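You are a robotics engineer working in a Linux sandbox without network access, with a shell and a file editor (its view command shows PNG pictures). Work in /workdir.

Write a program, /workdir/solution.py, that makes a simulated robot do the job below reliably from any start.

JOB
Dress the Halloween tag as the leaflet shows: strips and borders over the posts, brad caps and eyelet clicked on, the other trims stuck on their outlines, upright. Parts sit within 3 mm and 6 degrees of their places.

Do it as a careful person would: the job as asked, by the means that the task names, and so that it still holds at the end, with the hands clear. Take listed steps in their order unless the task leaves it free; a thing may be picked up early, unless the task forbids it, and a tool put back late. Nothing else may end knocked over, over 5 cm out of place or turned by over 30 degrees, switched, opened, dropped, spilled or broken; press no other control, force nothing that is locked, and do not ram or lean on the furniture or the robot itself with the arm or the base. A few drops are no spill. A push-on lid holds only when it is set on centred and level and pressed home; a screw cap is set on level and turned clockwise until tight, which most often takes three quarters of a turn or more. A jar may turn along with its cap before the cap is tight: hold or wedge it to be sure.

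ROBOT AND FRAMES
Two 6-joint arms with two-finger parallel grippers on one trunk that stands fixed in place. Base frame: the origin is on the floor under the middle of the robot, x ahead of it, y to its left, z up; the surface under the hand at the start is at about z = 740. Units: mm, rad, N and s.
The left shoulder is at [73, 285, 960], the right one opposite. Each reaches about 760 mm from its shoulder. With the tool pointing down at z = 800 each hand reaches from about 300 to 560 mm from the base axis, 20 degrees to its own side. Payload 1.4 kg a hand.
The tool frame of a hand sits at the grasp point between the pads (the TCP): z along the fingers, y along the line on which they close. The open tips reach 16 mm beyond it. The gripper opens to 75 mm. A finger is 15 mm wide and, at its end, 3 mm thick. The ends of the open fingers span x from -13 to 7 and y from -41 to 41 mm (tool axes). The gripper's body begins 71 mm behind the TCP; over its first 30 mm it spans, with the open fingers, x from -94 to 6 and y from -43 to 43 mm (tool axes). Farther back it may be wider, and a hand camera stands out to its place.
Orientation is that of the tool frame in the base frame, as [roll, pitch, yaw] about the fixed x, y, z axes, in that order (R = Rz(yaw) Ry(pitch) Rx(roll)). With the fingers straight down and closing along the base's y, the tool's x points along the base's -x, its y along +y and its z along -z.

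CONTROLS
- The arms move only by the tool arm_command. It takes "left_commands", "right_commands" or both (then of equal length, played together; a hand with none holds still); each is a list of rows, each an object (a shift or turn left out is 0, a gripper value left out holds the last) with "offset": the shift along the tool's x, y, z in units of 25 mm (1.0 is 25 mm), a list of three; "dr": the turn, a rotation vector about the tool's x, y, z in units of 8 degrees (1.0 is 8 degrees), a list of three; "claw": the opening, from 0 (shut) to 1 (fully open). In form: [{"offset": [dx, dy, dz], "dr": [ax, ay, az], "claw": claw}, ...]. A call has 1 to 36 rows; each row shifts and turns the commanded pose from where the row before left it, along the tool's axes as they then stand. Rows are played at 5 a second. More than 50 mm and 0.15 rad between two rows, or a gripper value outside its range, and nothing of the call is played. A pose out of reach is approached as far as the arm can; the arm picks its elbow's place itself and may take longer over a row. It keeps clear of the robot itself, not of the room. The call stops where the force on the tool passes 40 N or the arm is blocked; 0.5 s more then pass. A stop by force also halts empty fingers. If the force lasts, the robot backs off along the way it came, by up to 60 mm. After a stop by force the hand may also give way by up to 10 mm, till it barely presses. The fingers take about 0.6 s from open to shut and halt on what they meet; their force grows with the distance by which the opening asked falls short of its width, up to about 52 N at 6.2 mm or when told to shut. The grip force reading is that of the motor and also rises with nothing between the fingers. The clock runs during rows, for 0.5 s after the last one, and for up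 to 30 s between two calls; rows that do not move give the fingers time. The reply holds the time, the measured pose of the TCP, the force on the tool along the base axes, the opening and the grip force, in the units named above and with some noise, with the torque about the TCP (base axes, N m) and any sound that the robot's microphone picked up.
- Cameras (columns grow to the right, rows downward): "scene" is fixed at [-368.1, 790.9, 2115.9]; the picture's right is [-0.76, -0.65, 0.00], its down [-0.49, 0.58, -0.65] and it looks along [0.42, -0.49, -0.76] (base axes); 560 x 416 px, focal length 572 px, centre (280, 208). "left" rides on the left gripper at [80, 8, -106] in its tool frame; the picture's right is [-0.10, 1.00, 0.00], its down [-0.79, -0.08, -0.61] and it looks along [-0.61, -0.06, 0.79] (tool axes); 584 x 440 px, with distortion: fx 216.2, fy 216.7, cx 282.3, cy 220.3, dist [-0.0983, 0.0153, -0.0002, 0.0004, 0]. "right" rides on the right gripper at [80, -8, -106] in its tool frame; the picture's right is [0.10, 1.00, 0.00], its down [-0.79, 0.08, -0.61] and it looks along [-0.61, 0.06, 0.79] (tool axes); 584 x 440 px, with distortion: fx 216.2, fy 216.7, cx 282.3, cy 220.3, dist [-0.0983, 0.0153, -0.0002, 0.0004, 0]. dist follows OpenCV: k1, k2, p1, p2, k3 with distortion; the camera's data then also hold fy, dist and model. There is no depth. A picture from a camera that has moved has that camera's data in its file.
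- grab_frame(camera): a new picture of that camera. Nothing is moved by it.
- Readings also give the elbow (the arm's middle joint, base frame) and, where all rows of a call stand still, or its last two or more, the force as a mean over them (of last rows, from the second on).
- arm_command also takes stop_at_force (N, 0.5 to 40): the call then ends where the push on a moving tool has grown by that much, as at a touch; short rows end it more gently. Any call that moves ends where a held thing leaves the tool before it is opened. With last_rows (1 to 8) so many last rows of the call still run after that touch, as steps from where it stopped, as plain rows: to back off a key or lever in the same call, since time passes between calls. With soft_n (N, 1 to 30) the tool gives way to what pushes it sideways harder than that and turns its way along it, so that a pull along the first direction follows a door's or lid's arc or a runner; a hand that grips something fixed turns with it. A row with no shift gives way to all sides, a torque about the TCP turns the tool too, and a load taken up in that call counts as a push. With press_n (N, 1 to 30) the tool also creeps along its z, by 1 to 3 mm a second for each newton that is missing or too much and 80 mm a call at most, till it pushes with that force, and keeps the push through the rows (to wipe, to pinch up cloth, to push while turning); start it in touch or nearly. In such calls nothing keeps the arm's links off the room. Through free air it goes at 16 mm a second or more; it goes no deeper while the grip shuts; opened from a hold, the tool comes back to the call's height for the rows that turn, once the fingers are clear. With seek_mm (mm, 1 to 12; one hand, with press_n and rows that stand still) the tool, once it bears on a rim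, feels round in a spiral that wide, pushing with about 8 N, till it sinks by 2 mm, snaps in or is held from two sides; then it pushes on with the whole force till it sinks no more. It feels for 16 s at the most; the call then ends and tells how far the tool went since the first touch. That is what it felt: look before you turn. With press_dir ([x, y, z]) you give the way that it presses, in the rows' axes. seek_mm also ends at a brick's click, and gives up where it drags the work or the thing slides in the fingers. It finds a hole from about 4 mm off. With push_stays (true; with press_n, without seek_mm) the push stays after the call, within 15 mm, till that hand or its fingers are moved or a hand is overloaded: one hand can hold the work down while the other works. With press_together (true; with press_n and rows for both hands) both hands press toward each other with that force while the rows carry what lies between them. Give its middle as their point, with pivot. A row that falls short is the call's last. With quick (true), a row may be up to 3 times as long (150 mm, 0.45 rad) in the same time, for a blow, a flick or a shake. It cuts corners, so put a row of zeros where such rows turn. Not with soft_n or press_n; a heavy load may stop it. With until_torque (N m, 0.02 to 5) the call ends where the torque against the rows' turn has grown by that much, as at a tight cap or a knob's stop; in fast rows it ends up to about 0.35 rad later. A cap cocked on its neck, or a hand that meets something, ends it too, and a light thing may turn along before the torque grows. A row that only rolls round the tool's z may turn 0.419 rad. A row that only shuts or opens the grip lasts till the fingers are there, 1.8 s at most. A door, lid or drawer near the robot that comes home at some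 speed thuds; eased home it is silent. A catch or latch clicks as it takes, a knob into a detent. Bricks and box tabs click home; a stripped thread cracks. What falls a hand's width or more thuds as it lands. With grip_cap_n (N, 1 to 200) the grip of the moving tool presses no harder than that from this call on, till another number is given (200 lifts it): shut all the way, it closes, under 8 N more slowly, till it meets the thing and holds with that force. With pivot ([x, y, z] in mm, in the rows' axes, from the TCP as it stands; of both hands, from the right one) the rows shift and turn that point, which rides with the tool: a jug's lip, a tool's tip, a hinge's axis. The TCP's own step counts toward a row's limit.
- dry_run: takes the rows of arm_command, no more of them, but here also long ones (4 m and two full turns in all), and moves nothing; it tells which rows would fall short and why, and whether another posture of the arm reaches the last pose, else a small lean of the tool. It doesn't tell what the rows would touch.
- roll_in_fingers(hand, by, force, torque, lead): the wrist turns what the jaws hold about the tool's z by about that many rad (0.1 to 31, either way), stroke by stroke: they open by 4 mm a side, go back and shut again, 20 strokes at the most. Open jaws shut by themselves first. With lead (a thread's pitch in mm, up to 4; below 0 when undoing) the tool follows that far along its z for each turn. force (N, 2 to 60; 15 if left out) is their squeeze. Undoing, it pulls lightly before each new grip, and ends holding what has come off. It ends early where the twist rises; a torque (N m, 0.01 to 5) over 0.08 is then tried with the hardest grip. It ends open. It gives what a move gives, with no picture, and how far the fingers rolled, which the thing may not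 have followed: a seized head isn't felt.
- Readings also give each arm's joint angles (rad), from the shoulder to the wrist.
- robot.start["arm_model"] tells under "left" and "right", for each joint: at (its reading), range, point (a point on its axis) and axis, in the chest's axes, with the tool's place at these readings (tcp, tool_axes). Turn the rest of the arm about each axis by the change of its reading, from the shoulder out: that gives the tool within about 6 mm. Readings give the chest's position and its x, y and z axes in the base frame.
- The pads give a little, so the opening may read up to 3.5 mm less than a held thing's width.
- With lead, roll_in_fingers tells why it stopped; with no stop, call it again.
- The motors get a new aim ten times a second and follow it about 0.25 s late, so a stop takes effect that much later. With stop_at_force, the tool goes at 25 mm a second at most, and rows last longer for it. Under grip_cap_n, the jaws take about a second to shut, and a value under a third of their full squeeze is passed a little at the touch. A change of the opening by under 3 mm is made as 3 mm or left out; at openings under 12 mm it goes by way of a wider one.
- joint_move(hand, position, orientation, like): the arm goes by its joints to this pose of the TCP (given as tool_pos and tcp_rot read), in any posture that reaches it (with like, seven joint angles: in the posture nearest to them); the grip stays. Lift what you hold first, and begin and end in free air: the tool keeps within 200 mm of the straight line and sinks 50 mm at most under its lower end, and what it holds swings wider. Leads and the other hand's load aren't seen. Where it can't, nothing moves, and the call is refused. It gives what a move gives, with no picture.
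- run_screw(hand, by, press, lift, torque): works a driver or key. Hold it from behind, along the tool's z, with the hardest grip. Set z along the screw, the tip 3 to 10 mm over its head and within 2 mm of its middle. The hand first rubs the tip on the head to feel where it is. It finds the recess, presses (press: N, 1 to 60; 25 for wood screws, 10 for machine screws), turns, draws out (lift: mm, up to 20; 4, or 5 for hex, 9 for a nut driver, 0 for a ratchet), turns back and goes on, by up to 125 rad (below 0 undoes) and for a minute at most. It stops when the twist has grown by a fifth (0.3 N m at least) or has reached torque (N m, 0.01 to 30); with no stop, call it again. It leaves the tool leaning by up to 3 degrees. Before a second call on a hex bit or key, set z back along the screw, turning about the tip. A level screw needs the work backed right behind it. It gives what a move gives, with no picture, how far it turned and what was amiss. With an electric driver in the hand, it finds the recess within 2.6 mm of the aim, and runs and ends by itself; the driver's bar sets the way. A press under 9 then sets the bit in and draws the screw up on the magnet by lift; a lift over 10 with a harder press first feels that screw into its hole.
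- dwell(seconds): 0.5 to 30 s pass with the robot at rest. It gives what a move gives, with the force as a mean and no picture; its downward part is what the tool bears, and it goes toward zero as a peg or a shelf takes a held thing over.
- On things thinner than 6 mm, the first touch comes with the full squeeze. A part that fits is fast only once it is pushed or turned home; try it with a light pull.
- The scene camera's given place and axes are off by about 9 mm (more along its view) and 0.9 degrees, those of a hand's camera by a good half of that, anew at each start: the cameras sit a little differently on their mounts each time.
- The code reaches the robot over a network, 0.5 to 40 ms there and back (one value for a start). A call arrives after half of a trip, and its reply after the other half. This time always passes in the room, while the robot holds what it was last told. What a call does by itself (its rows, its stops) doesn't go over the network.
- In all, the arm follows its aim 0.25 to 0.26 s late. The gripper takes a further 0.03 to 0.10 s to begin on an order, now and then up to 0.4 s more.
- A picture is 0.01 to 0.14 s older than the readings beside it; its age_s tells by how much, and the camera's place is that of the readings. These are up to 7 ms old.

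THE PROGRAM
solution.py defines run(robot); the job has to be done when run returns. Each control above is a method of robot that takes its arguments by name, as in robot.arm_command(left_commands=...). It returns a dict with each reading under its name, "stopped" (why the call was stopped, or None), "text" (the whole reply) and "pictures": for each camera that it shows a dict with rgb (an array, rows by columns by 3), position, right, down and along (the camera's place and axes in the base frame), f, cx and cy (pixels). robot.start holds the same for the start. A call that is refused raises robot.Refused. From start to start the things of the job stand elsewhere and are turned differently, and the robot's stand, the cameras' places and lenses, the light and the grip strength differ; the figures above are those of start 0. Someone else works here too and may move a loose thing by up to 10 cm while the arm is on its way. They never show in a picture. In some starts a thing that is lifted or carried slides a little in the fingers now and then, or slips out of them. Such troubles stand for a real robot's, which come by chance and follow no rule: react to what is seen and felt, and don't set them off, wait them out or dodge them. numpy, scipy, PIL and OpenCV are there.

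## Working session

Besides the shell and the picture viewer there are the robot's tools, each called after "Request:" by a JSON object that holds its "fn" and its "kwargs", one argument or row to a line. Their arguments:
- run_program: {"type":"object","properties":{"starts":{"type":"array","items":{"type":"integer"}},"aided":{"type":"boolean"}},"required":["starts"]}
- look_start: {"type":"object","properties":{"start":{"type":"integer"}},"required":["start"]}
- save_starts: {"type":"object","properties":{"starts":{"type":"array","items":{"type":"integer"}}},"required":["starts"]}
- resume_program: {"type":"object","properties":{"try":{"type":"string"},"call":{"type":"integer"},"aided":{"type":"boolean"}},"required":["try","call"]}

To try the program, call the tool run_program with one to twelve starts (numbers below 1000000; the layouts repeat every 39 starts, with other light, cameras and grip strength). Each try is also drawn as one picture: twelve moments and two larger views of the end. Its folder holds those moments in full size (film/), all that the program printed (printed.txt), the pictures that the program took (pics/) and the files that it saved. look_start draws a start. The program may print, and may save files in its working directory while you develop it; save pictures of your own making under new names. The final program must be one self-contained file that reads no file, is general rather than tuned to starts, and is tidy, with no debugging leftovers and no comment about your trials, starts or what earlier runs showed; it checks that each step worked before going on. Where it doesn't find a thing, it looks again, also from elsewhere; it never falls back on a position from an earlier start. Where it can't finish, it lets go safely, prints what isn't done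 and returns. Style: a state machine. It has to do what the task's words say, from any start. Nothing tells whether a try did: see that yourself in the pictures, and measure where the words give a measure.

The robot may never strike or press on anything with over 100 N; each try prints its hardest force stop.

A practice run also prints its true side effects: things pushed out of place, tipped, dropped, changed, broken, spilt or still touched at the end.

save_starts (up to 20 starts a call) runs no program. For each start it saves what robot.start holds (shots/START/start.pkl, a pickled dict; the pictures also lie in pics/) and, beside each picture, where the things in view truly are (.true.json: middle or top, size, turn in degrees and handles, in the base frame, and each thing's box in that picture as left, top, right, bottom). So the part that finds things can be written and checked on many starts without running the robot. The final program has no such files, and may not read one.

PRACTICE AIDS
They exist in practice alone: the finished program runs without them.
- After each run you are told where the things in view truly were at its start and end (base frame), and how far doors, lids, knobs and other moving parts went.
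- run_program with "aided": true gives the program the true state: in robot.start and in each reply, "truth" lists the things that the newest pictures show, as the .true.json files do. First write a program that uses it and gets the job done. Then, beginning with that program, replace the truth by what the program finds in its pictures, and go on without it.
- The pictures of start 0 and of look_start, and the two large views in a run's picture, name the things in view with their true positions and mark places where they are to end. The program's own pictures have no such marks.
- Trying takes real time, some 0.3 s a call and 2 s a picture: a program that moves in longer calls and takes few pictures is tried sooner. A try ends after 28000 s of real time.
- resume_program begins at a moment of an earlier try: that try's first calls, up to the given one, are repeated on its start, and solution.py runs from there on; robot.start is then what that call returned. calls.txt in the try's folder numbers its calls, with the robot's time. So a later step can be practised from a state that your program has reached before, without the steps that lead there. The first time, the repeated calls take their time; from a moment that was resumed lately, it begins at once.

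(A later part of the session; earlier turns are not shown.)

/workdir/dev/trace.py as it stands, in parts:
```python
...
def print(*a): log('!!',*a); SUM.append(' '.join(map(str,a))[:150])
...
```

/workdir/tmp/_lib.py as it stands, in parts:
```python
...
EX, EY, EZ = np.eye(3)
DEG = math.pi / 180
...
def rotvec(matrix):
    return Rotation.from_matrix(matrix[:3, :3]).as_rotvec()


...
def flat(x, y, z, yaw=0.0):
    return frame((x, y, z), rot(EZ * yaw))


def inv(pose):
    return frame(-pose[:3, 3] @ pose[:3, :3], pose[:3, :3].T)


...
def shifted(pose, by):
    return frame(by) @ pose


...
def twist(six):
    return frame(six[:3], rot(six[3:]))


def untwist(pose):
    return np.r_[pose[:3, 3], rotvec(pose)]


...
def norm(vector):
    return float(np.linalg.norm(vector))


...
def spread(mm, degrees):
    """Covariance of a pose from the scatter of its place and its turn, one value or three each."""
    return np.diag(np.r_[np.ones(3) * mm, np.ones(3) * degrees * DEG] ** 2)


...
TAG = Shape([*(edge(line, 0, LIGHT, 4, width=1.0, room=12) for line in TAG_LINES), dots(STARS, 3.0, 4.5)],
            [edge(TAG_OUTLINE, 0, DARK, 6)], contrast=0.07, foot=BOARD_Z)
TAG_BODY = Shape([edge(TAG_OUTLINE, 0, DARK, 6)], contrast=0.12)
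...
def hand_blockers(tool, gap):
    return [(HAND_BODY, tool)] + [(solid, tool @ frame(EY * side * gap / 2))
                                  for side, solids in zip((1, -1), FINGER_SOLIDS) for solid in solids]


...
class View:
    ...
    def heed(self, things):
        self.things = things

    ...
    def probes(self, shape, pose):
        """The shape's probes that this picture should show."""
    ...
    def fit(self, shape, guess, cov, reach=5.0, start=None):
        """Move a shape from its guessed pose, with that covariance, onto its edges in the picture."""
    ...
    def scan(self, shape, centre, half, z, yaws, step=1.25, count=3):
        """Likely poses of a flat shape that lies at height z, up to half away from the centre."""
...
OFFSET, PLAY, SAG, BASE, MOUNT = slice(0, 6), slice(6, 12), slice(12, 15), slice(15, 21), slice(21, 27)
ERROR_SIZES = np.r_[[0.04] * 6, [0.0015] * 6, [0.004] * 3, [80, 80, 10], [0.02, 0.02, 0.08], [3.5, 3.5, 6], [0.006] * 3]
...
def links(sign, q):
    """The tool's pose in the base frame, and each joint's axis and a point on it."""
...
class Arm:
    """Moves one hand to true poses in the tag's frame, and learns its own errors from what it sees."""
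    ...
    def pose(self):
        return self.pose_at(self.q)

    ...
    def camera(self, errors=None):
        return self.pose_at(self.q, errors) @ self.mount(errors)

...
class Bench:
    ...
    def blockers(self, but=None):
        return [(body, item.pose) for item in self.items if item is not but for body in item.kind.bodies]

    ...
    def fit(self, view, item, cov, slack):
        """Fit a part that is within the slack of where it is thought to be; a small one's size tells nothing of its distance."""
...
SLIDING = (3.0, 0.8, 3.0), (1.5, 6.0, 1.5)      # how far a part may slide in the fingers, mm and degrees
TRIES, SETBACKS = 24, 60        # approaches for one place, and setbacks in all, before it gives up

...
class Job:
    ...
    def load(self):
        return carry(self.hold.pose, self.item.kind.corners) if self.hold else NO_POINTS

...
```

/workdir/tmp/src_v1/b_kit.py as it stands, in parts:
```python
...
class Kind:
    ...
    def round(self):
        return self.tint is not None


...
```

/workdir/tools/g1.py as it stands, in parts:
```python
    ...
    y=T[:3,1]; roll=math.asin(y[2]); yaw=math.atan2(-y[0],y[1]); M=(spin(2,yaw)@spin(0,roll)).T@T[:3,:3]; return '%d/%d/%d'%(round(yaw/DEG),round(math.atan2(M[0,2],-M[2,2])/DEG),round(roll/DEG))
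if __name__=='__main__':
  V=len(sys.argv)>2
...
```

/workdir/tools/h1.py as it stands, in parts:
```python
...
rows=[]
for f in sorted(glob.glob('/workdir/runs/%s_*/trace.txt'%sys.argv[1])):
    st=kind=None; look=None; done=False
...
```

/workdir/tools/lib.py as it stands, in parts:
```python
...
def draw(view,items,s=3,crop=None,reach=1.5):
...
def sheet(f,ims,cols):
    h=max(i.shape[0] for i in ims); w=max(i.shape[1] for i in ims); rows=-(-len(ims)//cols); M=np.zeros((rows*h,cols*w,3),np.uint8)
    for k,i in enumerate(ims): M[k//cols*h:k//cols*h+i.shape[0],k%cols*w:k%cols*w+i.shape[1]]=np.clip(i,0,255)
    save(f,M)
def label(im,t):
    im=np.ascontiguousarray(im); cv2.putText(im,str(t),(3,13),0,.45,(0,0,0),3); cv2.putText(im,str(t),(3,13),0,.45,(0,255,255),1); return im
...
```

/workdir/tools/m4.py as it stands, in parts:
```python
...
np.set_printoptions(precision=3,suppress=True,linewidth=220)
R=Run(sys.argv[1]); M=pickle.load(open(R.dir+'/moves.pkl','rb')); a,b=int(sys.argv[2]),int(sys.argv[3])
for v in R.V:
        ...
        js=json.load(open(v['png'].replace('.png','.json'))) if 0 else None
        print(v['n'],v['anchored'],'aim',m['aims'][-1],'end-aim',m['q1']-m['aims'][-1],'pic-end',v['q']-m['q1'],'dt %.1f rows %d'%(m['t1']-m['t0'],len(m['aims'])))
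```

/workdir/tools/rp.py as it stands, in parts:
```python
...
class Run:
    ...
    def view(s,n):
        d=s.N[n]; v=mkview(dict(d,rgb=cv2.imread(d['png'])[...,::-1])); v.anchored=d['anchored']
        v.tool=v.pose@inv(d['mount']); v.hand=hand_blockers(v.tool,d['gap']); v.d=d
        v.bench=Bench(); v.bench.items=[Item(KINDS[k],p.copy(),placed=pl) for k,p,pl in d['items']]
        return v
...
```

```bash
cd /workdir/tools; cat > v3.py <<'E'
from rp import *
np.set_printoptions(precision=2,suppress=True,linewidth=220)
R=Run(sys.argv[1]); ns=eval(sys.argv[2]); N=sorted(R.N); ims=[]
for n in ns:
    n=min(N,key=lambda m:abs(m-n)); v=R.view(n); v.heed(v.bench.blockers()); p0=v.pose.copy(); best=[]
    for a in np.arange(-9,9.1,1.0):
      for b in (-1.5,0,1.5):
        v.pose=p0@twist(np.array([0,0,0,a*DEG,b*DEG,0])); v.hand=hand_blockers(v.pose@inv(v.d['mount']),v.d['gap'])
        T=inv(v.pose); 
        f=v.fit(TAG,np.eye(4),spread(5,1.5),5); best.append((f.count,f.score,a,b,inv(f.pose)@v.pose))
    c,s,a,b,P=max(best,key=first); print(n,v.anchored,c,'%.2f'%s,a,b,untwist(inv(p0)@P)*(1,1,1,57.3,57.3,57.3),'q',v.d['q'])
    v.pose=p0; v.hand=hand_blockers(v.pose@inv(v.d['mount']),v.d['gap']); ims.append(label(draw(v,[(TAG,np.eye(4))],1),str(n)))
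sheet('/workdir/tmp/a.png',ims,2)
E
python v3.py 041_start454 "[267,270,274,281]"; python - <<'E'
import sys; sys.path.insert(0,'/workdir/tools')
from rp import *
np.set_printoptions(precision=3,suppress=True,linewidth=220)
R=Run('041_start454')
for v in R.V:
    if v['side']=='right' and v['n']<300: print(v['n'],v['anchored'],v['errors'][:6],v['errors'][12:15],v['errors'][15:21],v['errors'][21:])
E
```

```text
267 False 130 0.39 8.0 1.5 [  1.6   -9.04 -10.62   4.24  -0.93   0.31] q [0.29 1.22 0.65 0.79 1.58 0.1 ]
270 False 214 0.93 -4.0 0 [ 1.72  5.92  3.39 -1.03  0.03  0.69] q [0.41 0.95 1.17 0.41 1.9  0.6 ]
274 False 103 0.52 0.0 -1.5 [-1.99  0.6   3.56  0.12 -0.75 -0.6 ] q [0.32 1.27 0.54 0.92 1.77 0.62]
281 False 296 0.88 3.0 1.5 [ 1.13 -6.83 -7.52  0.58 -0.18 -0.08] q [0.29 1.24 0.63 0.8  1.58 0.1 ]
25 True [ 0.009  0.007  0.03   0.059 -0.002 -0.011] [ 0.001  0.001 -0.   ] [ 18.041 -18.49    7.201   0.      0.001   0.036] [-2.48   3.749 -4.711  0.004  0.002  0.003]
28 True [ 0.004  0.018  0.001  0.094 -0.003 -0.037] [-0.  0. -0.] [15.457 -7.515 -0.117 -0.004  0.002  0.016] [-2.563  3.745 -4.706  0.004  0.002  0.003]
31 True [-0.001  0.042 -0.013  0.091 -0.01  -0.057] [-0.     0.004  0.004] [12.695 -0.494  2.927 -0.008 -0.016  0.002] [-2.418  3.764 -4.793  0.003  0.001  0.003]
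34 True [ 0.029  0.046 -0.014  0.088 -0.017 -0.065] [-0.001  0.003  0.005] [10.239  1.014  6.125 -0.018 -0.002 -0.033] [-1.828  3.933 -4.912  0.005 -0.003  0.005]
37 True [ 0.021  0.055 -0.014  0.087 -0.013 -0.063] [-0.001  0.004  0.004] [12.301 -0.579  5.326 -0.008 -0.014 -0.021] [-1.654  3.836 -4.925  0.004 -0.004  0.005]
40 False [ 0.021  0.055 -0.014  0.087 -0.013 -0.063] [-0.001  0.004  0.004] [12.301 -0.579  5.326 -0.008 -0.014 -0.021] [-1.654  3.836 -4.925  0.004 -0.004  0.005]
43 True [ 0.022  0.056 -0.013  0.088 -0.012 -0.063] [-0.001  0.004  0.004] [12.587 -0.559  5.236 -0.007 -0.015 -0.021] [-1.523  3.85  -4.951  0.004 -0.005  0.005]
50 True [ 0.022  0.056 -0.013  0.088 -0.012 -0.063] [-0.001  0.004  0.004] [12.587 -0.559  5.236 -0.007 -0.015 -0.021] [-1.523  3.85  -4.951  0.004 -0.005  0.005]
55 True [ 0.023  0.054 -0.014  0.089 -0.012 -0.063] [-0.001  0.004  0.005] [12.669 -0.632  4.924 -0.007 -0.015 -0.022] [-1.479  3.848 -4.957  0.004 -0.005  0.005]
58 True [ 0.024  0.056 -0.013  0.088 -0.01  -0.063] [-0.001  0.003  0.005] [12.526 -0.885  5.458 -0.005 -0.011 -0.023] [-1.475  3.893 -4.968  0.005 -0.005  0.005]
63 True [ 0.029  0.062 -0.012  0.084 -0.008 -0.063] [-0.001  0.003  0.005] [12.187 -1.073  7.199 -0.003 -0.011 -0.028] [-1.493  3.941 -5.002  0.005 -0.005  0.005]
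73 True [ 0.029  0.062 -0.012  0.084 -0.008 -0.063] [-0.001  0.003  0.005] [12.187 -1.073  7.199 -0.003 -0.011 -0.028] [-1.493  3.941 -5.002  0.005 -0.005  0.005]
77 True [ 0.026  0.062 -0.014  0.084 -0.008 -0.063] [-0.001  0.004  0.005] [12.236 -1.128  7.315 -0.003 -0.01  -0.025] [-1.486  3.936 -5.002  0.005 -0.005  0.005]
267 False [ 0.026  0.062 -0.014  0.084 -0.008 -0.063] [-0.001  0.004  0.005] [12.236 -1.128  7.315 -0.003 -0.01  -0.025] [-1.486  3.936 -5.002  0.005 -0.005  0.005]
270 False [ 0.026  0.062 -0.014  0.084 -0.008 -0.063] [-0.001  0.004  0.005] [12.236 -1.128  7.315 -0.003 -0.01  -0.025] [-1.486  3.936 -5.002  0.005 -0.005  0.005]
274 False [ 0.026  0.062 -0.014  0.084 -0.008 -0.063] [-0.001  0.004  0.005] [12.236 -1.128  7.315 -0.003 -0.01  -0.025] [-1.486  3.936 -5.002  0.005 -0.005  0.005]
278 True [ 0.025  0.062 -0.006  0.083 -0.01  -0.062] [-0.002  0.003  0.003] [12.777 -1.482  7.092 -0.006 -0.01  -0.022] [-1.343  3.901 -5.004  0.005 -0.006  0.005]
281 False [ 0.025  0.062 -0.006  0.083 -0.01  -0.062] [-0.002  0.003  0.003] [12.777 -1.482  7.092 -0.006 -0.01  -0.022] [-1.343  3.901 -5.004  0.005 -0.006  0.005]
284 False [ 0.025  0.062 -0.006  0.083 -0.01  -0.062] [-0.002  0.003  0.003] [12.777 -1.482  7.092 -0.006 -0.01  -0.022] [-1.343  3.901 -5.004  0.005 -0.006  0.005]
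287 True [ 0.024  0.048 -0.006  0.093 -0.007 -0.065] [-0.001  0.002  0.006] [12.515 -0.023  3.247 -0.002 -0.011 -0.024] [-1.498  3.788 -4.882  0.004 -0.005  0.005]
293 True [ 0.024  0.048 -0.006  0.093 -0.007 -0.065] [-0.001  0.002  0.006] [12.515 -0.023  3.247 -0.002 -0.011 -0.024] [-1.498  3.788 -4.882  0.004 -0.005  0.005]
```

View /workdir/tmp/a.png

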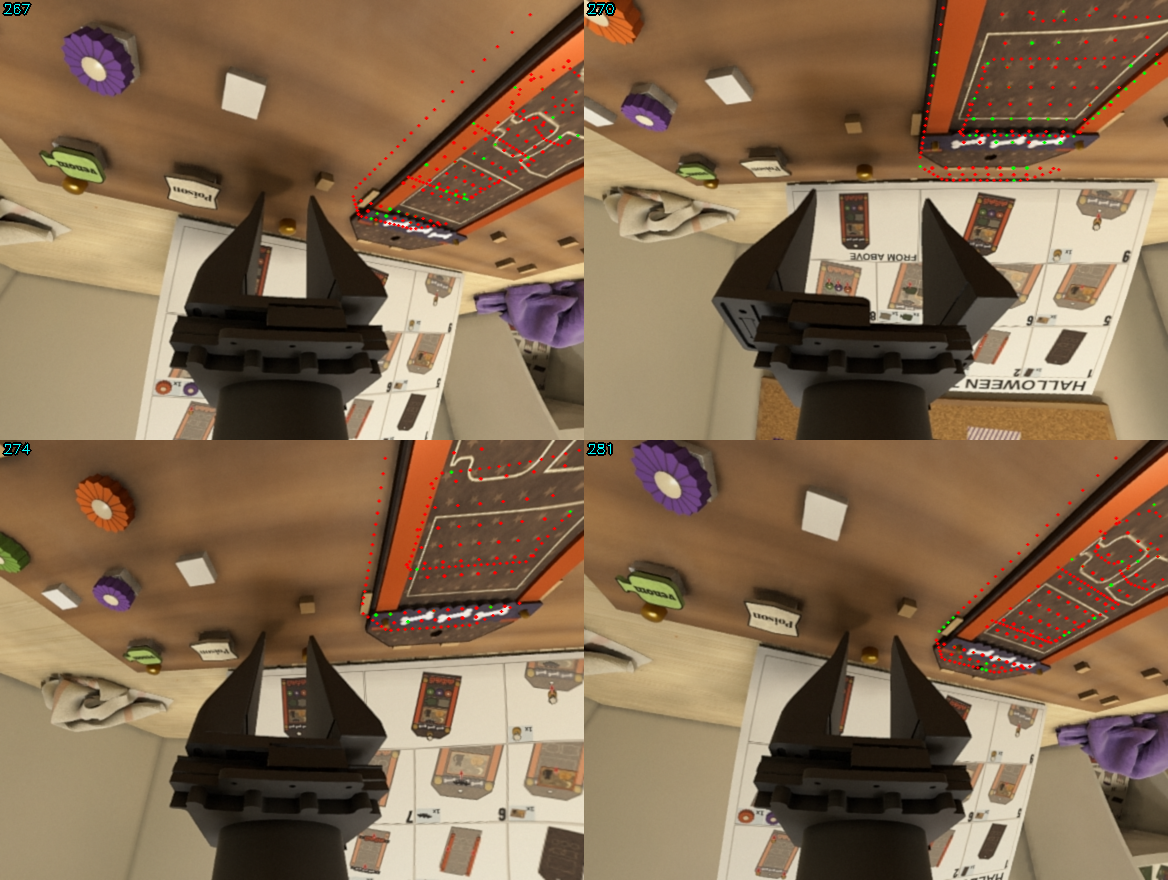

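```bash
cd /workdir/tools; cat > m5.py <<'E'
from rp import *
import json
np.set_printoptions(precision=3,suppress=True,linewidth=220)
R=Run(sys.argv[1]); M=pickle.load(open(R.dir+'/moves.pkl','rb')); a,b=int(sys.argv[2]),int(sys.argv[3])
for v in R.V:
    if a<=v['n']<=b and v['state'] in('approach','search'):
        m=[m for m in M if m['n']<v['n'] and m['side']==v['side']][-1]
        js=json.load(open(v['png'].replace('.png','.json'))); sg=-1 if v['side']=='left' else 1
        z=[links(sg,q)[0][2,3] for q in m['aims'][-7:]]
        print(v['n'],v['anchored'],'age',js['age_s'],'q3 %.2f'%v['q'][2],'z aims',np.round(z),'end %.1f pic %.1f'%(links(sg,m['q1'])[0][2,3],links(sg,v['q'])[0][2,3]),'dt %.1f rows %d'%(m['t1']-m['t0'],len(m['aims'])))
E
python m5.py 041_start454 255 430; sed -n 264,285p ../runs/041_start454/calls.txt | cut -c1-150
```

```text
267 False age 0.046 q3 0.65 z aims [813. 808. 804. 801. 804. 798. 798.] end 803.2 pic 803.3 dt 5.4 rows 24
270 False age 0.025 q3 1.17 z aims [821. 822. 823. 824. 825. 825. 825.] end 820.8 pic 820.9 dt 4.4 rows 16
274 False age 0.021 q3 0.54 z aims [807. 806. 805. 802. 812. 806. 806.] end 806.1 pic 806.2 dt 4.7 rows 15
278 True age 0.042 q3 0.92 z aims [819. 820. 820. 821. 821. 822. 822.] end 822.2 pic 817.9 dt 2.8 rows 10
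281 False age 0.026 q3 0.63 z aims [805. 802. 801. 799. 798. 795. 795.] end 797.0 pic 797.3 dt 3.9 rows 10
284 False age 0.05 q3 0.63 z aims [802. 802. 801. 797. 800. 797. 797.] end 788.1 pic 788.2 dt 4.0 rows 13
300 False age 0.028 q3 0.65 z aims [805. 805. 804. 802. 803. 798. 798.] end 788.4 pic 788.5 dt 4.7 rows 20
305 True age 0.023 q3 0.88 z aims [810. 807. 804. 802. 797. 795. 795.] end 803.0 pic 803.5 dt 6.6 rows 30
344 False age 0.027 q3 0.60 z aims [814. 809. 804. 799. 798. 789. 789.] end 810.3 pic 796.3 dt 5.7 rows 25
347 False age 0.022 q3 0.58 z aims [805. 805. 805. 802. 811. 801. 801.] end 801.3 pic 801.5 dt 4.7 rows 18
367 False age 0.052 q3 0.67 z aims [807. 807. 806. 801. 802. 796. 796.] end 790.2 pic 790.3 dt 4.5 rows 19
370 False age 0.022 q3 0.64 z aims [805. 805. 806. 799. 803. 796. 796.] end 801.9 pic 802.2 dt 5.2 rows 22
374 False age 0.048 q3 0.57 z aims [806. 806. 806. 803. 812. 804. 804.] end 787.6 pic 787.8 dt 4.6 rows 18
393 False age 0.029 q3 0.63 z aims [811. 810. 808. 804. 810. 801. 801.] end 800.7 pic 801.1 dt 4.5 rows 19
396 True age 0.043 q3 2.23 z aims [819. 819. 818. 805. 800. 797. 797.] end 800.5 pic 800.6 dt 7.9 rows 32
429 False age 0.028 q3 0.60 z aims [808. 808. 808. 803. 806. 792. 792.] end 785.1 pic 797.5 dt 4.3 rows 16
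264 347.8 s arm_command
265 347.9 s dry_run
266 353.2 s arm_command
267 353.3 s grab_frame
268 353.9 s dry_run
269 357.6 s arm_command
270 357.6 s grab_frame
271 358.1 s dry_run
272 362.3 s arm_command
273 363.1 s joint_move
274 363.1 s grab_frame
275 363.4 s dry_run
276 365.9 s arm_command
277 366.7 s joint_move
278 366.7 s grab_frame
279 367.2 s dry_run
280 370.6 s arm_command
281 370.6 s grab_frame
282 371.4 s dry_run
283 374.6 s arm_command
284 374.6 s grab_frame
285 375.1 s dry_run
```

```bash
cd /workdir/tools; cat > m6.py <<'E'
from rp import *
import json,re
from multiprocessing import Pool
def one(d):
    name=d.split('/')[-1]; out=[]
    try: R=Run(name)
    except Exception as e: return out
    D={int(m.group(1)):np.array(m.group(2).split(),float) for m in re.finditer(r'look #(\d+) . tag=\S+ d\[([^\]]*)\]',open(d+'/trace.txt').read())}
    for v in R.V:
        if v['state'] in('approach','search','carry','check'):
            if v['anchored']: out.append((name,v['n'],v['state'],v['q'][2],norm(D[v['n']]),D[v['n']][2],json.load(open(v['png'].replace('.png','.json')))['age_s']))
            else:
                w=R.view(v['n']); w.heed(w.bench.blockers()); k=len(w.probes(TAG,np.eye(4)))
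                if k>150: out.append((name,v['n'],v['state'],v['q'][2],99,0,k))
    return out
if __name__=='__main__':
    A=sum(Pool(8).map(one,sorted(glob.glob('/workdir/runs/041*')+glob.glob('/workdir/runs/03[78]*')+glob.glob('/workdir/runs/040*'))),[])
    pickle.dump(A,open('/workdir/tmp/m6.pkl','wb'))
    q=np.array([a[3] for a in A]); e=np.array([a[4] for a in A])
    for lo,hi in ((0,.6),(.6,.7),(.7,.8),(.8,.9),(.9,1.05),(1.05,1.3),(1.3,1.7),(1.7,3)):
        m=(q>=lo)&(q<hi); k=m&(e<99); print(lo,hi,m.sum(),'lost',(m&(e==99)).sum(),'d50/90/max',np.percentile(e[k],(50,90,100)).round(1) if k.any() else '')
    print([(a[0],a[1],round(a[3],2),a[6]) for a in A if a[4]==99][:60])
E
nproc; time python m6.py
```

```text
2
0 0.6 37 lost 8 d50/90/max [1.5 3.5 5.1]
0.6 0.7 48 lost 10 d50/90/max [1.2 2.9 4.5]
0.7 0.8 21 lost 0 d50/90/max [1.5 2.8 3.5]
0.8 0.9 82 lost 0 d50/90/max [1.2 2.1 3.7]
0.9 1.05 164 lost 2 d50/90/max [1.  2.  4.1]
1.05 1.3 187 lost 1 d50/90/max [1.1 2.2 3.6]
1.3 1.7 126 lost 0 d50/90/max [0.9 1.6 6.7]
1.7 3 116 lost 0 d50/90/max [0.9 1.9 9.5]
[('040_start399', 264, np.float64(0.99), 214), ('041_start454', 267, np.float64(0.65), 293), ('041_start454', 270, np.float64(1.17), 259), ('041_start454', 274, np.float64(0.54), 215), ('041_start454', 281, np.float64(0.63), 292), ('041_start454', 284, np.float64(0.63), 290), ('041_start454', 300, np.float64(0.65), 365), ('041_start454', 347, np.float64(0.58), 291), ('041_start454', 367, np.float64(0.67), 368), ('041_start454', 374, np.float64(0.57), 279), ('041_start454', 393, np.float64(0.63), 385), ('041_start454', 433, np.float64(0.6), 302), ('041_start454', 446, np.float64(0.6), 387), ('041_start454', 449, np.float64(0.98), 174), ('041_start454', 455, np.float64(0.56), 301), ('041_start454', 462, np.float64(0.63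), 195), ('041_start454', 476, np.float64(0.63), 372), ('041_start454', 484, np.float64(0.54), 262), ('041_start454', 490, np.float64(0.59), 266), ('041_start454', 507, np.float64(0.56), 386), ('041_start454', 514, np.float64(0.63), 274)]
real	0m2.352s
user	0m3.138s
sys	0m0.423s
```

```bash
cd /workdir/tools; cat > v3.py <<'E'
from rp import *
import json
np.set_printoptions(precision=2,suppress=True,linewidth=220)
R=Run(sys.argv[1]); ns=eval(sys.argv[2]); N=sorted(R.N); M=pickle.load(open(R.dir+'/moves.pkl','rb'))
for n in ns:
    n=min(N,key=lambda m:abs(m-n)); v=R.view(n); v.heed(v.bench.blockers()); p0=v.pose.copy(); best=[]
    for z in np.arange(-30,31,4.0):
      for a in (-2,0,2):
        v.pose=shifted(p0,EZ*z)@twist(np.array([0,0,0,a*DEG,0,0])); v.hand=hand_blockers(v.pose@inv(v.d['mount']),v.d['gap'])
        f=v.fit(TAG,np.eye(4),spread(5,1.5),5); best.append((f.count,f.score,z,a,inv(f.pose)@v.pose))
    c,s,a,b,P=max(best,key=first); m=[m for m in M if m['n']<n and m['side']==v.d['side']][-1]
    print(n,c,'%.2f'%s,'shift',(P-p0)[:3,3],'turn',rotvec(P@inv(p0))/DEG,'q',v.d['q'],'age',json.load(open(v.d['png'].replace('.png','.json')))['age_s'],'last steps',(m['aims'][-1]-m['aims'][-5])[1:4],'jm',n-m['n']>2)
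E
python v3.py 041_start454 "[267,270,274,278,281,284,300,347,367,374,393,433,446,449,455,462,476,484]"
```

```text
267 101 0.30 shift [ -3.89   3.7  -25.33] turn [ 1.68  1.44 -1.34] q [0.29 1.22 0.65 0.79 1.58 0.1 ] age 0.046 last steps [-0.01  0.03 -0.03] jm False
270 230 0.72 shift [5.31 1.28 4.65] turn [ 0.51 -1.07 -0.12] q [0.41 0.95 1.17 0.41 1.9  0.6 ] age 0.025 last steps [-0.07  0.15 -0.12] jm False
274 105 0.53 shift [ 3.63 -3.07 -2.37] turn [-0.55  0.23 -0.16] q [0.32 1.27 0.54 0.92 1.77 0.62] age 0.021 last steps [-0.03  0.06 -0.05] jm True
278 350 0.85 shift [-1.05  0.67 -0.16] turn [-0.09 -0.23 -0.18] q [0.3  1.05 0.92 0.72 1.56 0.05] age 0.042 last steps [-0.07  0.12 -0.07] jm True
281 105 0.32 shift [ -9.3   10.83 -10.4 ] turn [-1.84 -1.48 -1.76] q [0.29 1.24 0.63 0.8  1.58 0.1 ] age 0.026 last steps [-0.    0.03 -0.03] jm False
284 112 0.38 shift [ 4.91 -1.79 -2.13] turn [0.18 1.4  1.3 ] q [0.29 1.25 0.63 0.81 1.58 0.09] age 0.05 last steps [-0.01  0.03 -0.02] jm False
300 111 0.34 shift [ -2.16   5.54 -17.65] turn [1.4  0.57 0.39] q [ 0.25  1.26  0.65  0.73  1.33 -0.4 ] age 0.028 last steps [-0.    0.03 -0.03] jm True
347 114 0.40 shift [ 3.39 -1.57 -3.94] turn [0.62 0.73 0.89] q [0.29 1.25 0.58 0.83 1.58 0.1 ] age 0.022 last steps [-0.01  0.05 -0.04] jm False
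367 126 0.31 shift [  1.42   4.08 -15.53] turn [1.21 0.87 0.94] q [ 0.26  1.24  0.67  0.72  1.32 -0.41] age 0.052 last steps [ 0.    0.04 -0.04] jm False
374 109 0.37 shift [  3.1   -1.42 -10.18] turn [1.35 1.66 1.45] q [0.28 1.28 0.57 0.84 1.58 0.09] age 0.048 last steps [-0.02  0.05 -0.04] jm True
393 121 0.29 shift [ -5.39   4.14 -15.64] turn [ 1.39 -0.18 -0.43] q [ 0.26  1.24  0.63  0.73  1.33 -0.41] age 0.029 last steps [-0.    0.04 -0.04] jm False
433 102 0.29 shift [ -6.34  10.95 -14.7 ] turn [-0.35 -0.68 -1.32] q [0.28 1.28 0.6  0.87 1.58 0.09] age 0.026 last steps [-0.04  0.07 -0.05] jm True
446 118 0.34 shift [ -1.31  -0.49 -10.84] turn [ 0.49 -0.14 -0.59] q [ 0.25  1.26  0.6   0.75  1.33 -0.41] age 0.045 last steps [-0.01  0.05 -0.04] jm False
449 162 0.71 shift [3.81 0.52 3.74] turn [ 0.52 -0.95 -0.02] q [0.4  1.05 0.98 0.49 1.91 0.6 ] age 0.052 last steps [-0.04  0.08 -0.06] jm False
455 69 0.25 shift [  4.76   1.67 -25.13] turn [-0.5   2.58  1.03] q [0.29 1.25 0.56 0.84 1.58 0.09] age 0.043 last steps [-0.02  0.05 -0.05] jm False
462 85 0.46 shift [ -8.58  -1.62 -10.09] turn [ 0.41 -1.21 -1.55] q [0.28 1.25 0.63 0.7  1.58 0.09] age 0.039 last steps [-0.    0.04 -0.03] jm False
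476 142 0.31 shift [-4.06  8.65 -9.11] turn [0.56 0.23 0.35] q [ 0.27  1.24  0.63  0.85  1.38 -0.41] age 0.026 last steps [-0.01  0.05 -0.04] jm True
484 83 0.32 shift [-0.03 -4.23 -2.74] turn [-0.37  0.26 -0.13] q [0.28 1.3  0.54 0.87 1.58 0.09] age 0.036 last steps [-0.04  0.07 -0.05] jm True
```

```bash
cd /workdir/tools; cat > v3.py <<'E'
from rp import *
import json
np.set_printoptions(precision=2,suppress=True,linewidth=220)
R=Run(sys.argv[1]); ns=eval(sys.argv[2]); N=sorted(R.N); M=pickle.load(open(R.dir+'/moves.pkl','rb'))
for n in ns:
    n=min(N,key=lambda m:abs(m-n)); v=R.view(n); v.heed(v.bench.blockers()); p0=v.pose.copy()
    starts=[v.fit(TAG_BODY,p,spread(15,4),10).pose for p in v.scan(TAG_BODY,np.zeros(2),70,0,np.arange(-15,16,3)*DEG,3.0)]
    starts+=[flat(x,y,z) for x in range(-8,41,6) for y in (-12,-6,0,6) for z in (0,)]
    f=max((v.fit(TAG,np.eye(4),spread(30,4),5,s) for s in starts),key=lambda f:f.count); P=inv(f.pose)@p0
    m=[m for m in M if m['n']<n and m['side']==v.d['side']][-1]
    print(n,f.count,'%.2f'%f.score,'shift',(P-p0)[:3,3],'turn',rotvec(P@inv(p0))/DEG,'q',v.d['q'],'age',json.load(open(v.d['png'].replace('.png','.json')))['age_s'],'F',m['force'],'jm',n-m['n']>2)
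E
python v3.py 041_start454 "[267,270,274,278,281,284,300,347,367,374,393,433,446,449,455,462,476,484]"
```

```text
267 112 0.28 shift [-35.81 -21.58   4.72] turn [-0.55  1.99 -0.7 ] q [0.29 1.22 0.65 0.79 1.58 0.1 ] age 0.046 F [-4.2, -0.3, -0.3] jm False
270 103 0.30 shift [-32.81   5.75   9.06] turn [-0.39  2.87 -1.22] q [0.41 0.95 1.17 0.41 1.9  0.6 ] age 0.025 F [2.4, 1.0, 0.2] jm False
274 180 0.71 shift [-17.09  -3.66  -2.93] turn [-0.26  0.51  0.05] q [0.32 1.27 0.54 0.92 1.77 0.62] age 0.021 F [-2.1, -1.8, -0.2] jm True
278 353 0.87 shift [-1.21  0.7  -0.13] turn [-0.1  -0.25 -0.21] q [0.3  1.05 0.92 0.72 1.56 0.05] age 0.042 F [2.3, 0.7, 0.9] jm True
281 263 0.78 shift [-9.83 -2.36 -2.  ] turn [-0.37  0.46 -0.15] q [0.29 1.24 0.63 0.8  1.58 0.1 ] age 0.026 F [-0.5, -0.9, 1.1] jm False
284 245 0.70 shift [-10.36  -2.    -3.23] turn [-0.35  0.6  -0.11] q [0.29 1.25 0.63 0.81 1.58 0.09] age 0.05 F [3.7, 0.8, 0.0] jm False
300 281 0.74 shift [-9.67 -0.1  -0.96] turn [-0.55  0.23 -0.07] q [ 0.25  1.26  0.65  0.73  1.33 -0.4 ] age 0.028 F [0.4, 0.4, -0.7] jm True
347 234 0.76 shift [-12.52  -3.58  -1.98] turn [-0.28  0.21 -0.34] q [0.29 1.25 0.58 0.83 1.58 0.1 ] age 0.022 F [-1.9, -0.2, -0.4] jm False
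367 271 0.75 shift [-8.47  1.   -0.42] turn [-0.53  0.14 -0.18] q [ 0.26  1.24  0.67  0.72  1.32 -0.41] age 0.052 F [2.6, 1.4, 0.4] jm False
374 225 0.74 shift [-12.51  -3.2   -2.91] turn [-0.28  0.26 -0.27] q [0.28 1.28 0.57 0.84 1.58 0.09] age 0.048 F [4.2, 0.9, -0.2] jm True
393 292 0.77 shift [-9.35 -0.27  1.01] turn [-0.47 -0.09 -0.22] q [ 0.26  1.24  0.63  0.73  1.33 -0.41] age 0.029 F [-4.6, -0.2, 0.2] jm False
433 257 0.76 shift [-12.88  -1.87  -2.9 ] turn [-0.23  0.2   0.06] q [0.28 1.28 0.6  0.87 1.58 0.09] age 0.026 F [-12.5, -3.7, -1.7] jm True
446 289 0.78 shift [-10.35   0.95  -0.35] turn [-0.51  0.08  0.08] q [ 0.25  1.26  0.6   0.75  1.33 -0.41] age 0.045 F [0.4, -0.1, 0.0] jm False
449 120 0.81 shift [3.85 0.37 3.56] turn [ 0.63 -0.94 -0.01] q [0.4  1.05 0.98 0.49 1.91 0.6 ] age 0.052 F [3.0, 2.2, 0.0] jm False
455 128 0.26 shift [-95.77 -64.87  -5.3 ] turn [ 2.31  3.36 -3.57] q [0.29 1.25 0.56 0.84 1.58 0.09] age 0.043 F [-4.8, -1.3, 0.0] jm False
462 184 0.83 shift [-7.77 -1.44 -0.65] turn [-0.24  0.14 -0.1 ] q [0.28 1.25 0.63 0.7  1.58 0.09] age 0.039 F [1.5, 0.0, 0.4] jm False
476 304 0.82 shift [-8.16  0.9  -0.25] turn [-0.54  0.1   0.07] q [ 0.27  1.24  0.63  0.85  1.38 -0.41] age 0.026 F [-3.7, -0.7, -0.5] jm True
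484 212 0.67 shift [-15.41  -3.8   -3.01] turn [-0.35  0.21 -0.24] q [0.28 1.3  0.54 0.87 1.58 0.09] age 0.036 F [-5.0, -1.0, -1.4] jm True
```

```bash
cd /workdir/tools; cat > v4.py <<'E'
from rp import *
from scipy.optimize import least_squares
np.set_printoptions(precision=3,suppress=True,linewidth=220)
R=Run(sys.argv[1]); side=sys.argv[2]; obs=[]
for d in R.V:
    if d['side']!=side or d['state'] not in('wake','approach','search','carry','check','grip') or not d['learn']: continue
    if d['anchored']: obs.append((d['n'],d['q'],d['pose'],1)); continue
    v=R.view(d['n']); v.heed(v.bench.blockers()); p0=v.pose.copy()
    if len(v.probes(TAG,np.eye(4)))<150: continue
    f=max((v.fit(TAG,np.eye(4),spread(30,4),5,flat(x,y,z)) for x in range(-8,25,5) for y in (-3,3) for z in (-4,2)),key=lambda f:f.count)
    if f.score>.65: obs.append((d['n'],d['q'],inv(f.pose)@p0,0))
d=[v for v in R.V if v['side']==side][-1]
a=Arm.__new__(Arm); a.sign=-1 if side=='left' else 1; a.from_base=d['from_base']; a.given_mount=d['given_mount']
def res(e):
    r=[]
    for n,q,P,k in obs:
        a.q=q; r.append(untwist(inv(a.camera(e))@P)*(1,1,1,200,200,200))
    return np.array(r)
S=ERROR_SIZES.copy(); S[PLAY]=1e-6
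for name,scale in(('prior',1),('wide',5)):
    S2=S.copy(); S2[OFFSET]*=scale; S2[SAG]*=scale
    e=least_squares(lambda x:np.r_[res(x*S2).ravel(),x],np.zeros(27),loss='soft_l1').x*S2
    r=res(e); print(name,'off',e[OFFSET],'sag',e[SAG],'base',e[BASE],'mount',e[MOUNT],'rms',np.sqrt((r**2).mean(0)))
for (n,q,P,k),x in list(zip(obs,r))[:int(sys.argv[3])]: print(n,k,q.round(2),x.round(1))
E
python v4.py 041_start454 right 24
```

```text
prior off [ 0.002  0.003 -0.016  0.206 -0.003 -0.049] sag [ 0.004 -0.024  0.018] base [  0.546  -9.202 -16.929  -0.008   0.001   0.007] mount [-1.701  4.555 -2.398  0.005 -0.001 -0.001] rms [2.065 2.679 2.99  1.665 0.499 0.732]
wide off [ 0.007 -0.017  0.061  0.205 -0.002 -0.05 ] sag [ 0.007 -0.042  0.035] base [ -0.249  -9.041 -14.821  -0.008  -0.      0.001] mount [-1.944  3.466 -2.045  0.003 -0.     0.001] rms [2.126 2.678 2.61  1.783 0.521 0.793]
25 1 [0.3  0.87 0.96 1.4  1.55 0.13] [ 1.   5.4  4.4 -1.1  0.2  0.8]
28 1 [ 0.38  0.56  1.66  0.8   1.49 -1.04] [-0.3 -5.4  3.2 -1.1  0.1  0.5]
31 1 [ 0.48  1.    0.98  0.77  1.38 -0.48] [-6.4 -0.7  1.2 -0.1 -0.1 -0.1]
34 1 [0.53 1.   0.99 0.84 1.69 0.57] [-1.2  1.4  3.5  1.3  0.3 -0.1]
37 1 [0.57 1.11 0.84 1.26 1.83 0.07] [-5.4  7.5  0.1 -0.5  0.1  1. ]
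43 1 [0.37 0.92 1.2  0.67 1.66 0.43] [-0.4 -0.4 -0.  -0.1  0.5  0.5]
55 1 [0.38 0.93 1.19 0.68 1.67 0.43] [-0.5 -0.8  0.2  0.4  0.4  0.3]
58 1 [0.49 0.97 1.1  0.72 1.69 0.54] [-1.3  1.2  1.3  0.2  0.4  0.1]
77 1 [0.49 0.97 1.1  0.72 1.69 0.54] [-0.8 -0.1  1.1  0.9  0.6 -0.2]
270 0 [0.41 0.95 1.17 0.41 1.9  0.6 ] [ 0.8  3.6  2.9 -3.3  0.6  2.7]
274 0 [0.32 1.27 0.54 0.92 1.77 0.62] [-0.4 -3.3 -5.9  1.6  0.3 -0.5]
278 1 [0.3  1.05 0.92 0.72 1.56 0.05] [ 0.3  3.7  3.6 -1.7  0.8 -0. ]
281 0 [0.29 1.24 0.63 0.8  1.58 0.1 ] [ 1.6  1.2 -1.1  0.1  0.1 -0.3]
284 0 [0.29 1.25 0.63 0.81 1.58 0.09] [ 2.2  0.2 -1.1  0.4  0.3 -0.2]
287 1 [0.3  1.09 1.07 0.14 1.6  0.1 ] [-0.3 -0.5 -1.1 -1.4 -0.2 -0.2]
300 0 [ 0.25  1.26  0.65  0.73  1.33 -0.4 ] [ 1.9  1.  -0.   0.6 -0.6 -0.9]
347 0 [0.29 1.25 0.58 0.83 1.58 0.1 ] [ 0.4 -0.9 -2.8  0.1 -0.9  0.3]
350 1 [0.3  1.16 0.87 0.33 1.6  0.1 ] [-0.9 -0.4  1.1  0.2  0.2 -0.1]
367 0 [ 0.26  1.24  0.67  0.72  1.32 -0.41] [ 2.   1.3  0.2  0.5 -0.9 -0.7]
374 0 [0.28 1.28 0.57 0.84 1.58 0.09] [ 0.6 -2.2 -3.   0.4 -0.6  0.4]
378 1 [0.3  1.21 0.84 0.34 1.6  0.1 ] [-0.3 -0.8  1.3  0.2  0.3  0.2]
393 0 [ 0.26  1.24  0.63  0.73  1.33 -0.41] [ 1.7  0.7 -0.5  0.4 -0.9 -0.7]
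396 1 [0.73 0.35 2.23 0.08 1.53 0.02] [-5.2 -0.7 -2.3 -3.1 -1.  -0.5]
406 1 [ 0.73  0.28  2.36 -0.09  1.53  0.02] [-4.4 -0.  -2.3 -3.6  0.1 -0.4]
```

```bash
cd /workdir/tools; cat > m7.py <<'E'
from rp import *
import re
np.set_printoptions(precision=2,suppress=True,linewidth=220)
for d in sorted(glob.glob('/workdir/runs/041*')+glob.glob('/workdir/runs/03[78]*')+glob.glob('/workdir/runs/040*')):
    name=d.split('/')[-1]
    try: R=Run(name)
    except Exception as e: continue
    D={int(m.group(1)):np.array(m.group(2).split(),float) for m in re.finditer(r'look #(\d+) . tag=\S+ d\[([^\]]*)\]',open(d+'/trace.txt').read())}
    L=[v for v in R.V if v['anchored'] and v['q'][2]<.72]
    for s in('left','right'):
        K=[v for v in L if v['side']==s]
        if K: print(name,s,len(K),[(v['n'],round(float(v['q'][2]),2),D[v['n']].tolist()) for v in K[:2]],K[-1]['errors'][:6])
E
python m7.py; python - <<'E'
import pickle,glob
for f in sorted(glob.glob('/workdir/shots/*/start.pkl'))[:40:4]:
    s=pickle.load(open(f,'rb')); print(f.split('/')[-2],s['chest position'],s['chest axes'][0],s['chest axes'][2])
E
```

```text
037_start1 left 4 [(121, 0.56, [0.3, -0.5, -0.4]), (123, 0.59, [-0.2, -0.9, 0.8])] [ 0.01  0.   -0.01 -0.   -0.   -0.01]
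037_start1 right 3 [(382, 0.68, [-2.0, 1.1, -1.0]), (385, 0.71, [-0.6, 0.2, 0.2])] [ 0.03  0.01 -0.    0.05  0.01 -0.02]
037_start13 right 6 [(31, 0.6, [-2.7, -3.6, -3.8]), (34, 0.71, [-0.1, 0.2, -0.5])] [ 0.02  0.02 -0.01 -0.01  0.01  0.04]
037_start2 left 3 [(571, 0.69, [-1.1, -1.5, 0.1]), (578, 0.72, [-0.2, 0.1, -0.4])] [-0.    0.   -0.   -0.02 -0.   -0.01]
037_start2 right 6 [(593, 0.59, [-0.0, -0.4, -0.1]), (596, 0.61, [-1.2, 1.1, -0.3])] [ 0.    0.02 -0.03  0.03  0.03 -0.03]
037_start22 right 1 [(37, 0.72, [0.7, 0.7, -0.1])] [-0.01  0.    0.01 -0.02 -0.03  0.01]
037_start3 left 4 [(23, 0.68, [-0.1, -0.3, -0.7]), (410, 0.69, [-0.2, 0.5, -0.5])] [ 0.01  0.    0.   -0.01 -0.   -0.08]
037_start3 right 11 [(223, 0.67, [1.0, -3.3, -2.9]), (229, 0.68, [0.4, -0.4, 0.4])] [ 0.03  0.01  0.01 -0.02  0.02  0.13]
037_start30 left 1 [(20, 0.69, [-0.1, -0.7, 0.0])] [ 0.01 -0.    0.01  0.    0.02  0.  ]
037_start30 right 4 [(434, 0.51, [-1.8, 0.5, -1.6]), (441, 0.68, [-0.0, -0.0, -0.1])] [ 0.01  0.   -0.01  0.04 -0.02 -0.01]
037_start37 left 5 [(20, 0.66, [-0.2, -0.2, -0.7]), (121, 0.72, [-1.7, 0.4, 0.1])] [ 0.03  0.02  0.02  0.02  0.   -0.02]
037_start5 right 6 [(40, 0.64, [-0.5, -0.6, 0.1]), (402, 0.57, [0.2, 0.2, 1.0])] [ 0.02  0.01 -0.01 -0.05 -0.   -0.07]
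037_start8 right 4 [(34, 0.66, [16.4, 2.0, -9.9]), (473, 0.59, [-2.4, 1.5, -1.5])] [ 0.02  0.02 -0.01  0.03  0.04  0.01]
037_start9 left 2 [(14, 0.57, [-2.3, 2.0, -0.5]), (154, 0.48, [0.1, 1.1, -1.0])] [-0.    0.01 -0.03 -0.03 -0.01  0.01]
037_start9 right 1 [(414, 0.63, [-1.9, 0.1, -0.9])] [ 0.02 -0.01  0.    0.05 -0.    0.01]
040_start393 left 11 [(20, 0.68, [0.5, -0.7, -0.5]), (51, 0.69, [-1.9, 3.0, -0.9])] [ 0.    0.03 -0.01 -0.01  0.   -0.09]
040_start393 right 3 [(31, 0.72, [-1.0, 0.9, 0.7]), (162, 0.57, [-2.4, -2.9, -3.5])] [ 0.01  0.02  0.01 -0.03  0.01  0.13]
040_start399 left 2 [(14, 0.63, [-3.7, -0.7, 0.1]), (17, 0.58, [-1.4, 1.3, -0.7])] [ 0.    0.01 -0.02 -0.04 -0.02  0.  ]
040_start399 right 7 [(132, 0.7, [-1.8, 0.5, -1.1]), (155, 0.67, [-0.8, 0.5, -0.4])] [ 0.01  0.03 -0.03  0.05 -0.01  0.01]
040_start406 right 8 [(43, 0.59, [-0.4, 0.8, -0.5]), (98, 0.67, [-2.2, 1.1, -0.6])] [ 0.    0.01  0.01 -0.02  0.02 -0.  ]
040_start410 right 3 [(37, 0.68, [-0.4, -2.0, 0.0]), (133, 0.66, [-2.2, -2.2, -2.8])] [-0.    0.02 -0.02 -0.05  0.01  0.01]
040_start420 left 1 [(20, 0.68, [0.9, -0.3, -0.5])] [ 0.   -0.01  0.01  0.01  0.03 -0.  ]
040_start420 right 4 [(37, 0.7, [1.5, 0.4, 0.4]), (180, 0.5, [-3.0, -0.1, -2.2])] [ 0.    0.01 -0.02  0.03 -0.02 -0.01]
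041_start0 left 1 [(76, 0.63, [0.4, 0.4, 0.2])] [-0.01  0.    0.01 -0.    0.01 -0.02]
041_start432 left 13 [(20, 0.72, [0.2, 0.2, -0.7]), (122, 0.69, [-0.8, -0.0, 0.1])] [ 0.01  0.01 -0.   -0.    0.   -0.08]
041_start432 right 2 [(31, 0.71, [-1.6, 1.9, 0.6]), (282, 0.69, [2.6, -2.6, -0.9])] [ 0.01 -0.    0.03 -0.03  0.01  0.13]
041_start433 left 36 [(20, 0.64, [1.2, -0.6, -0.0]), (143, 0.69, [-0.2, 0.3, 1.1])] [ 0.01  0.02  0.01 -0.01 -0.02 -0.03]
041_start438 left 4 [(14, 0.68, [-3.7, 0.4, 0.1]), (122, 0.67, [-0.9, 0.4, -0.2])] [-0.    0.02 -0.04 -0.03 -0.01  0.01]
041_start441 left 13 [(20, 0.69, [0.3, -1.0, -0.6]), (125, 0.6, [0.3, 2.4, -0.6])] [-0.01 -0.    0.02 -0.04  0.01 -0.04]
041_start441 right 1 [(31, 0.66, [-1.2, -2.3, -1.5])] [-0.    0.03 -0.01  0.04 -0.    0.03]
041_start445 left 28 [(20, 0.69, [0.7, -0.4, 0.1]), (131, 0.61, [-1.7, -0.4, 1.3])] [-0.    0.05 -0.04  0.06 -0.03  0.01]
041_start445 right 2 [(37, 0.59, [-1.0, 1.1, -1.0]), (370, 0.63, [-1.2, 0.1, -0.3])] [ 0.01 -0.01  0.01 -0.02  0.02 -0.  ]
041_start449 left 1 [(211, 0.56, [-0.5, 1.2, -0.7])] [ 0.02  0.02 -0.01  0.06 -0.02 -0.06]
041_start449 right 2 [(31, 0.57, [-3.2, 0.1, -0.9]), (34, 0.65, [-0.6, -1.1, -0.4])] [ 0.01  0.02 -0.06  0.   -0.01  0.02]
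041_start454 left 6 [(14, 0.71, [0.0, 4.2, -1.2]), (17, 0.62, [-1.0, -0.5, -1.1])] [ 0.    0.04 -0.02  0.06  0.01 -0.01]
0 [0.0, -0.2, 960.0] [1.0, 0.0004, 0.0] [0.0, 0.0, 1.0]
12 [0.1, 0.0, 960.0] [1.0, 0.0, 0.0] [0.0, 0.0, 1.0]
16 [0.1, -0.1, 960.2] [1.0, 0.0, 0.0] [0.0, 0.0, 1.0]
2 [-0.2, 0.0, 959.9] [1.0, 0.0, 0.0] [0.0, 0.0, 1.0]
23 [0.1, -0.1, 960.0] [1.0, 0.0, 0.0] [0.0, 0.0, 1.0]
27 [0.0, 0.0, 959.9] [1.0, 0.0, 0.0] [0.0, 0.0, 1.0]
30 [0.3, -0.2, 960.0] [1.0, 0.0, 0.0] [0.0, 0.0, 1.0]
34 [0.0, -0.1, 960.0] [1.0, 0.0, 0.0] [0.0, 0.0, 1.0]
38 [-0.1, 0.2, 960.1] [1.0, 0.0004, 0.0] [0.0, 0.0, 1.0]
7 [0.1, -0.0, 960.0] [1.0, 0.0, 0.0] [0.0, 0.0, 1.0]
```

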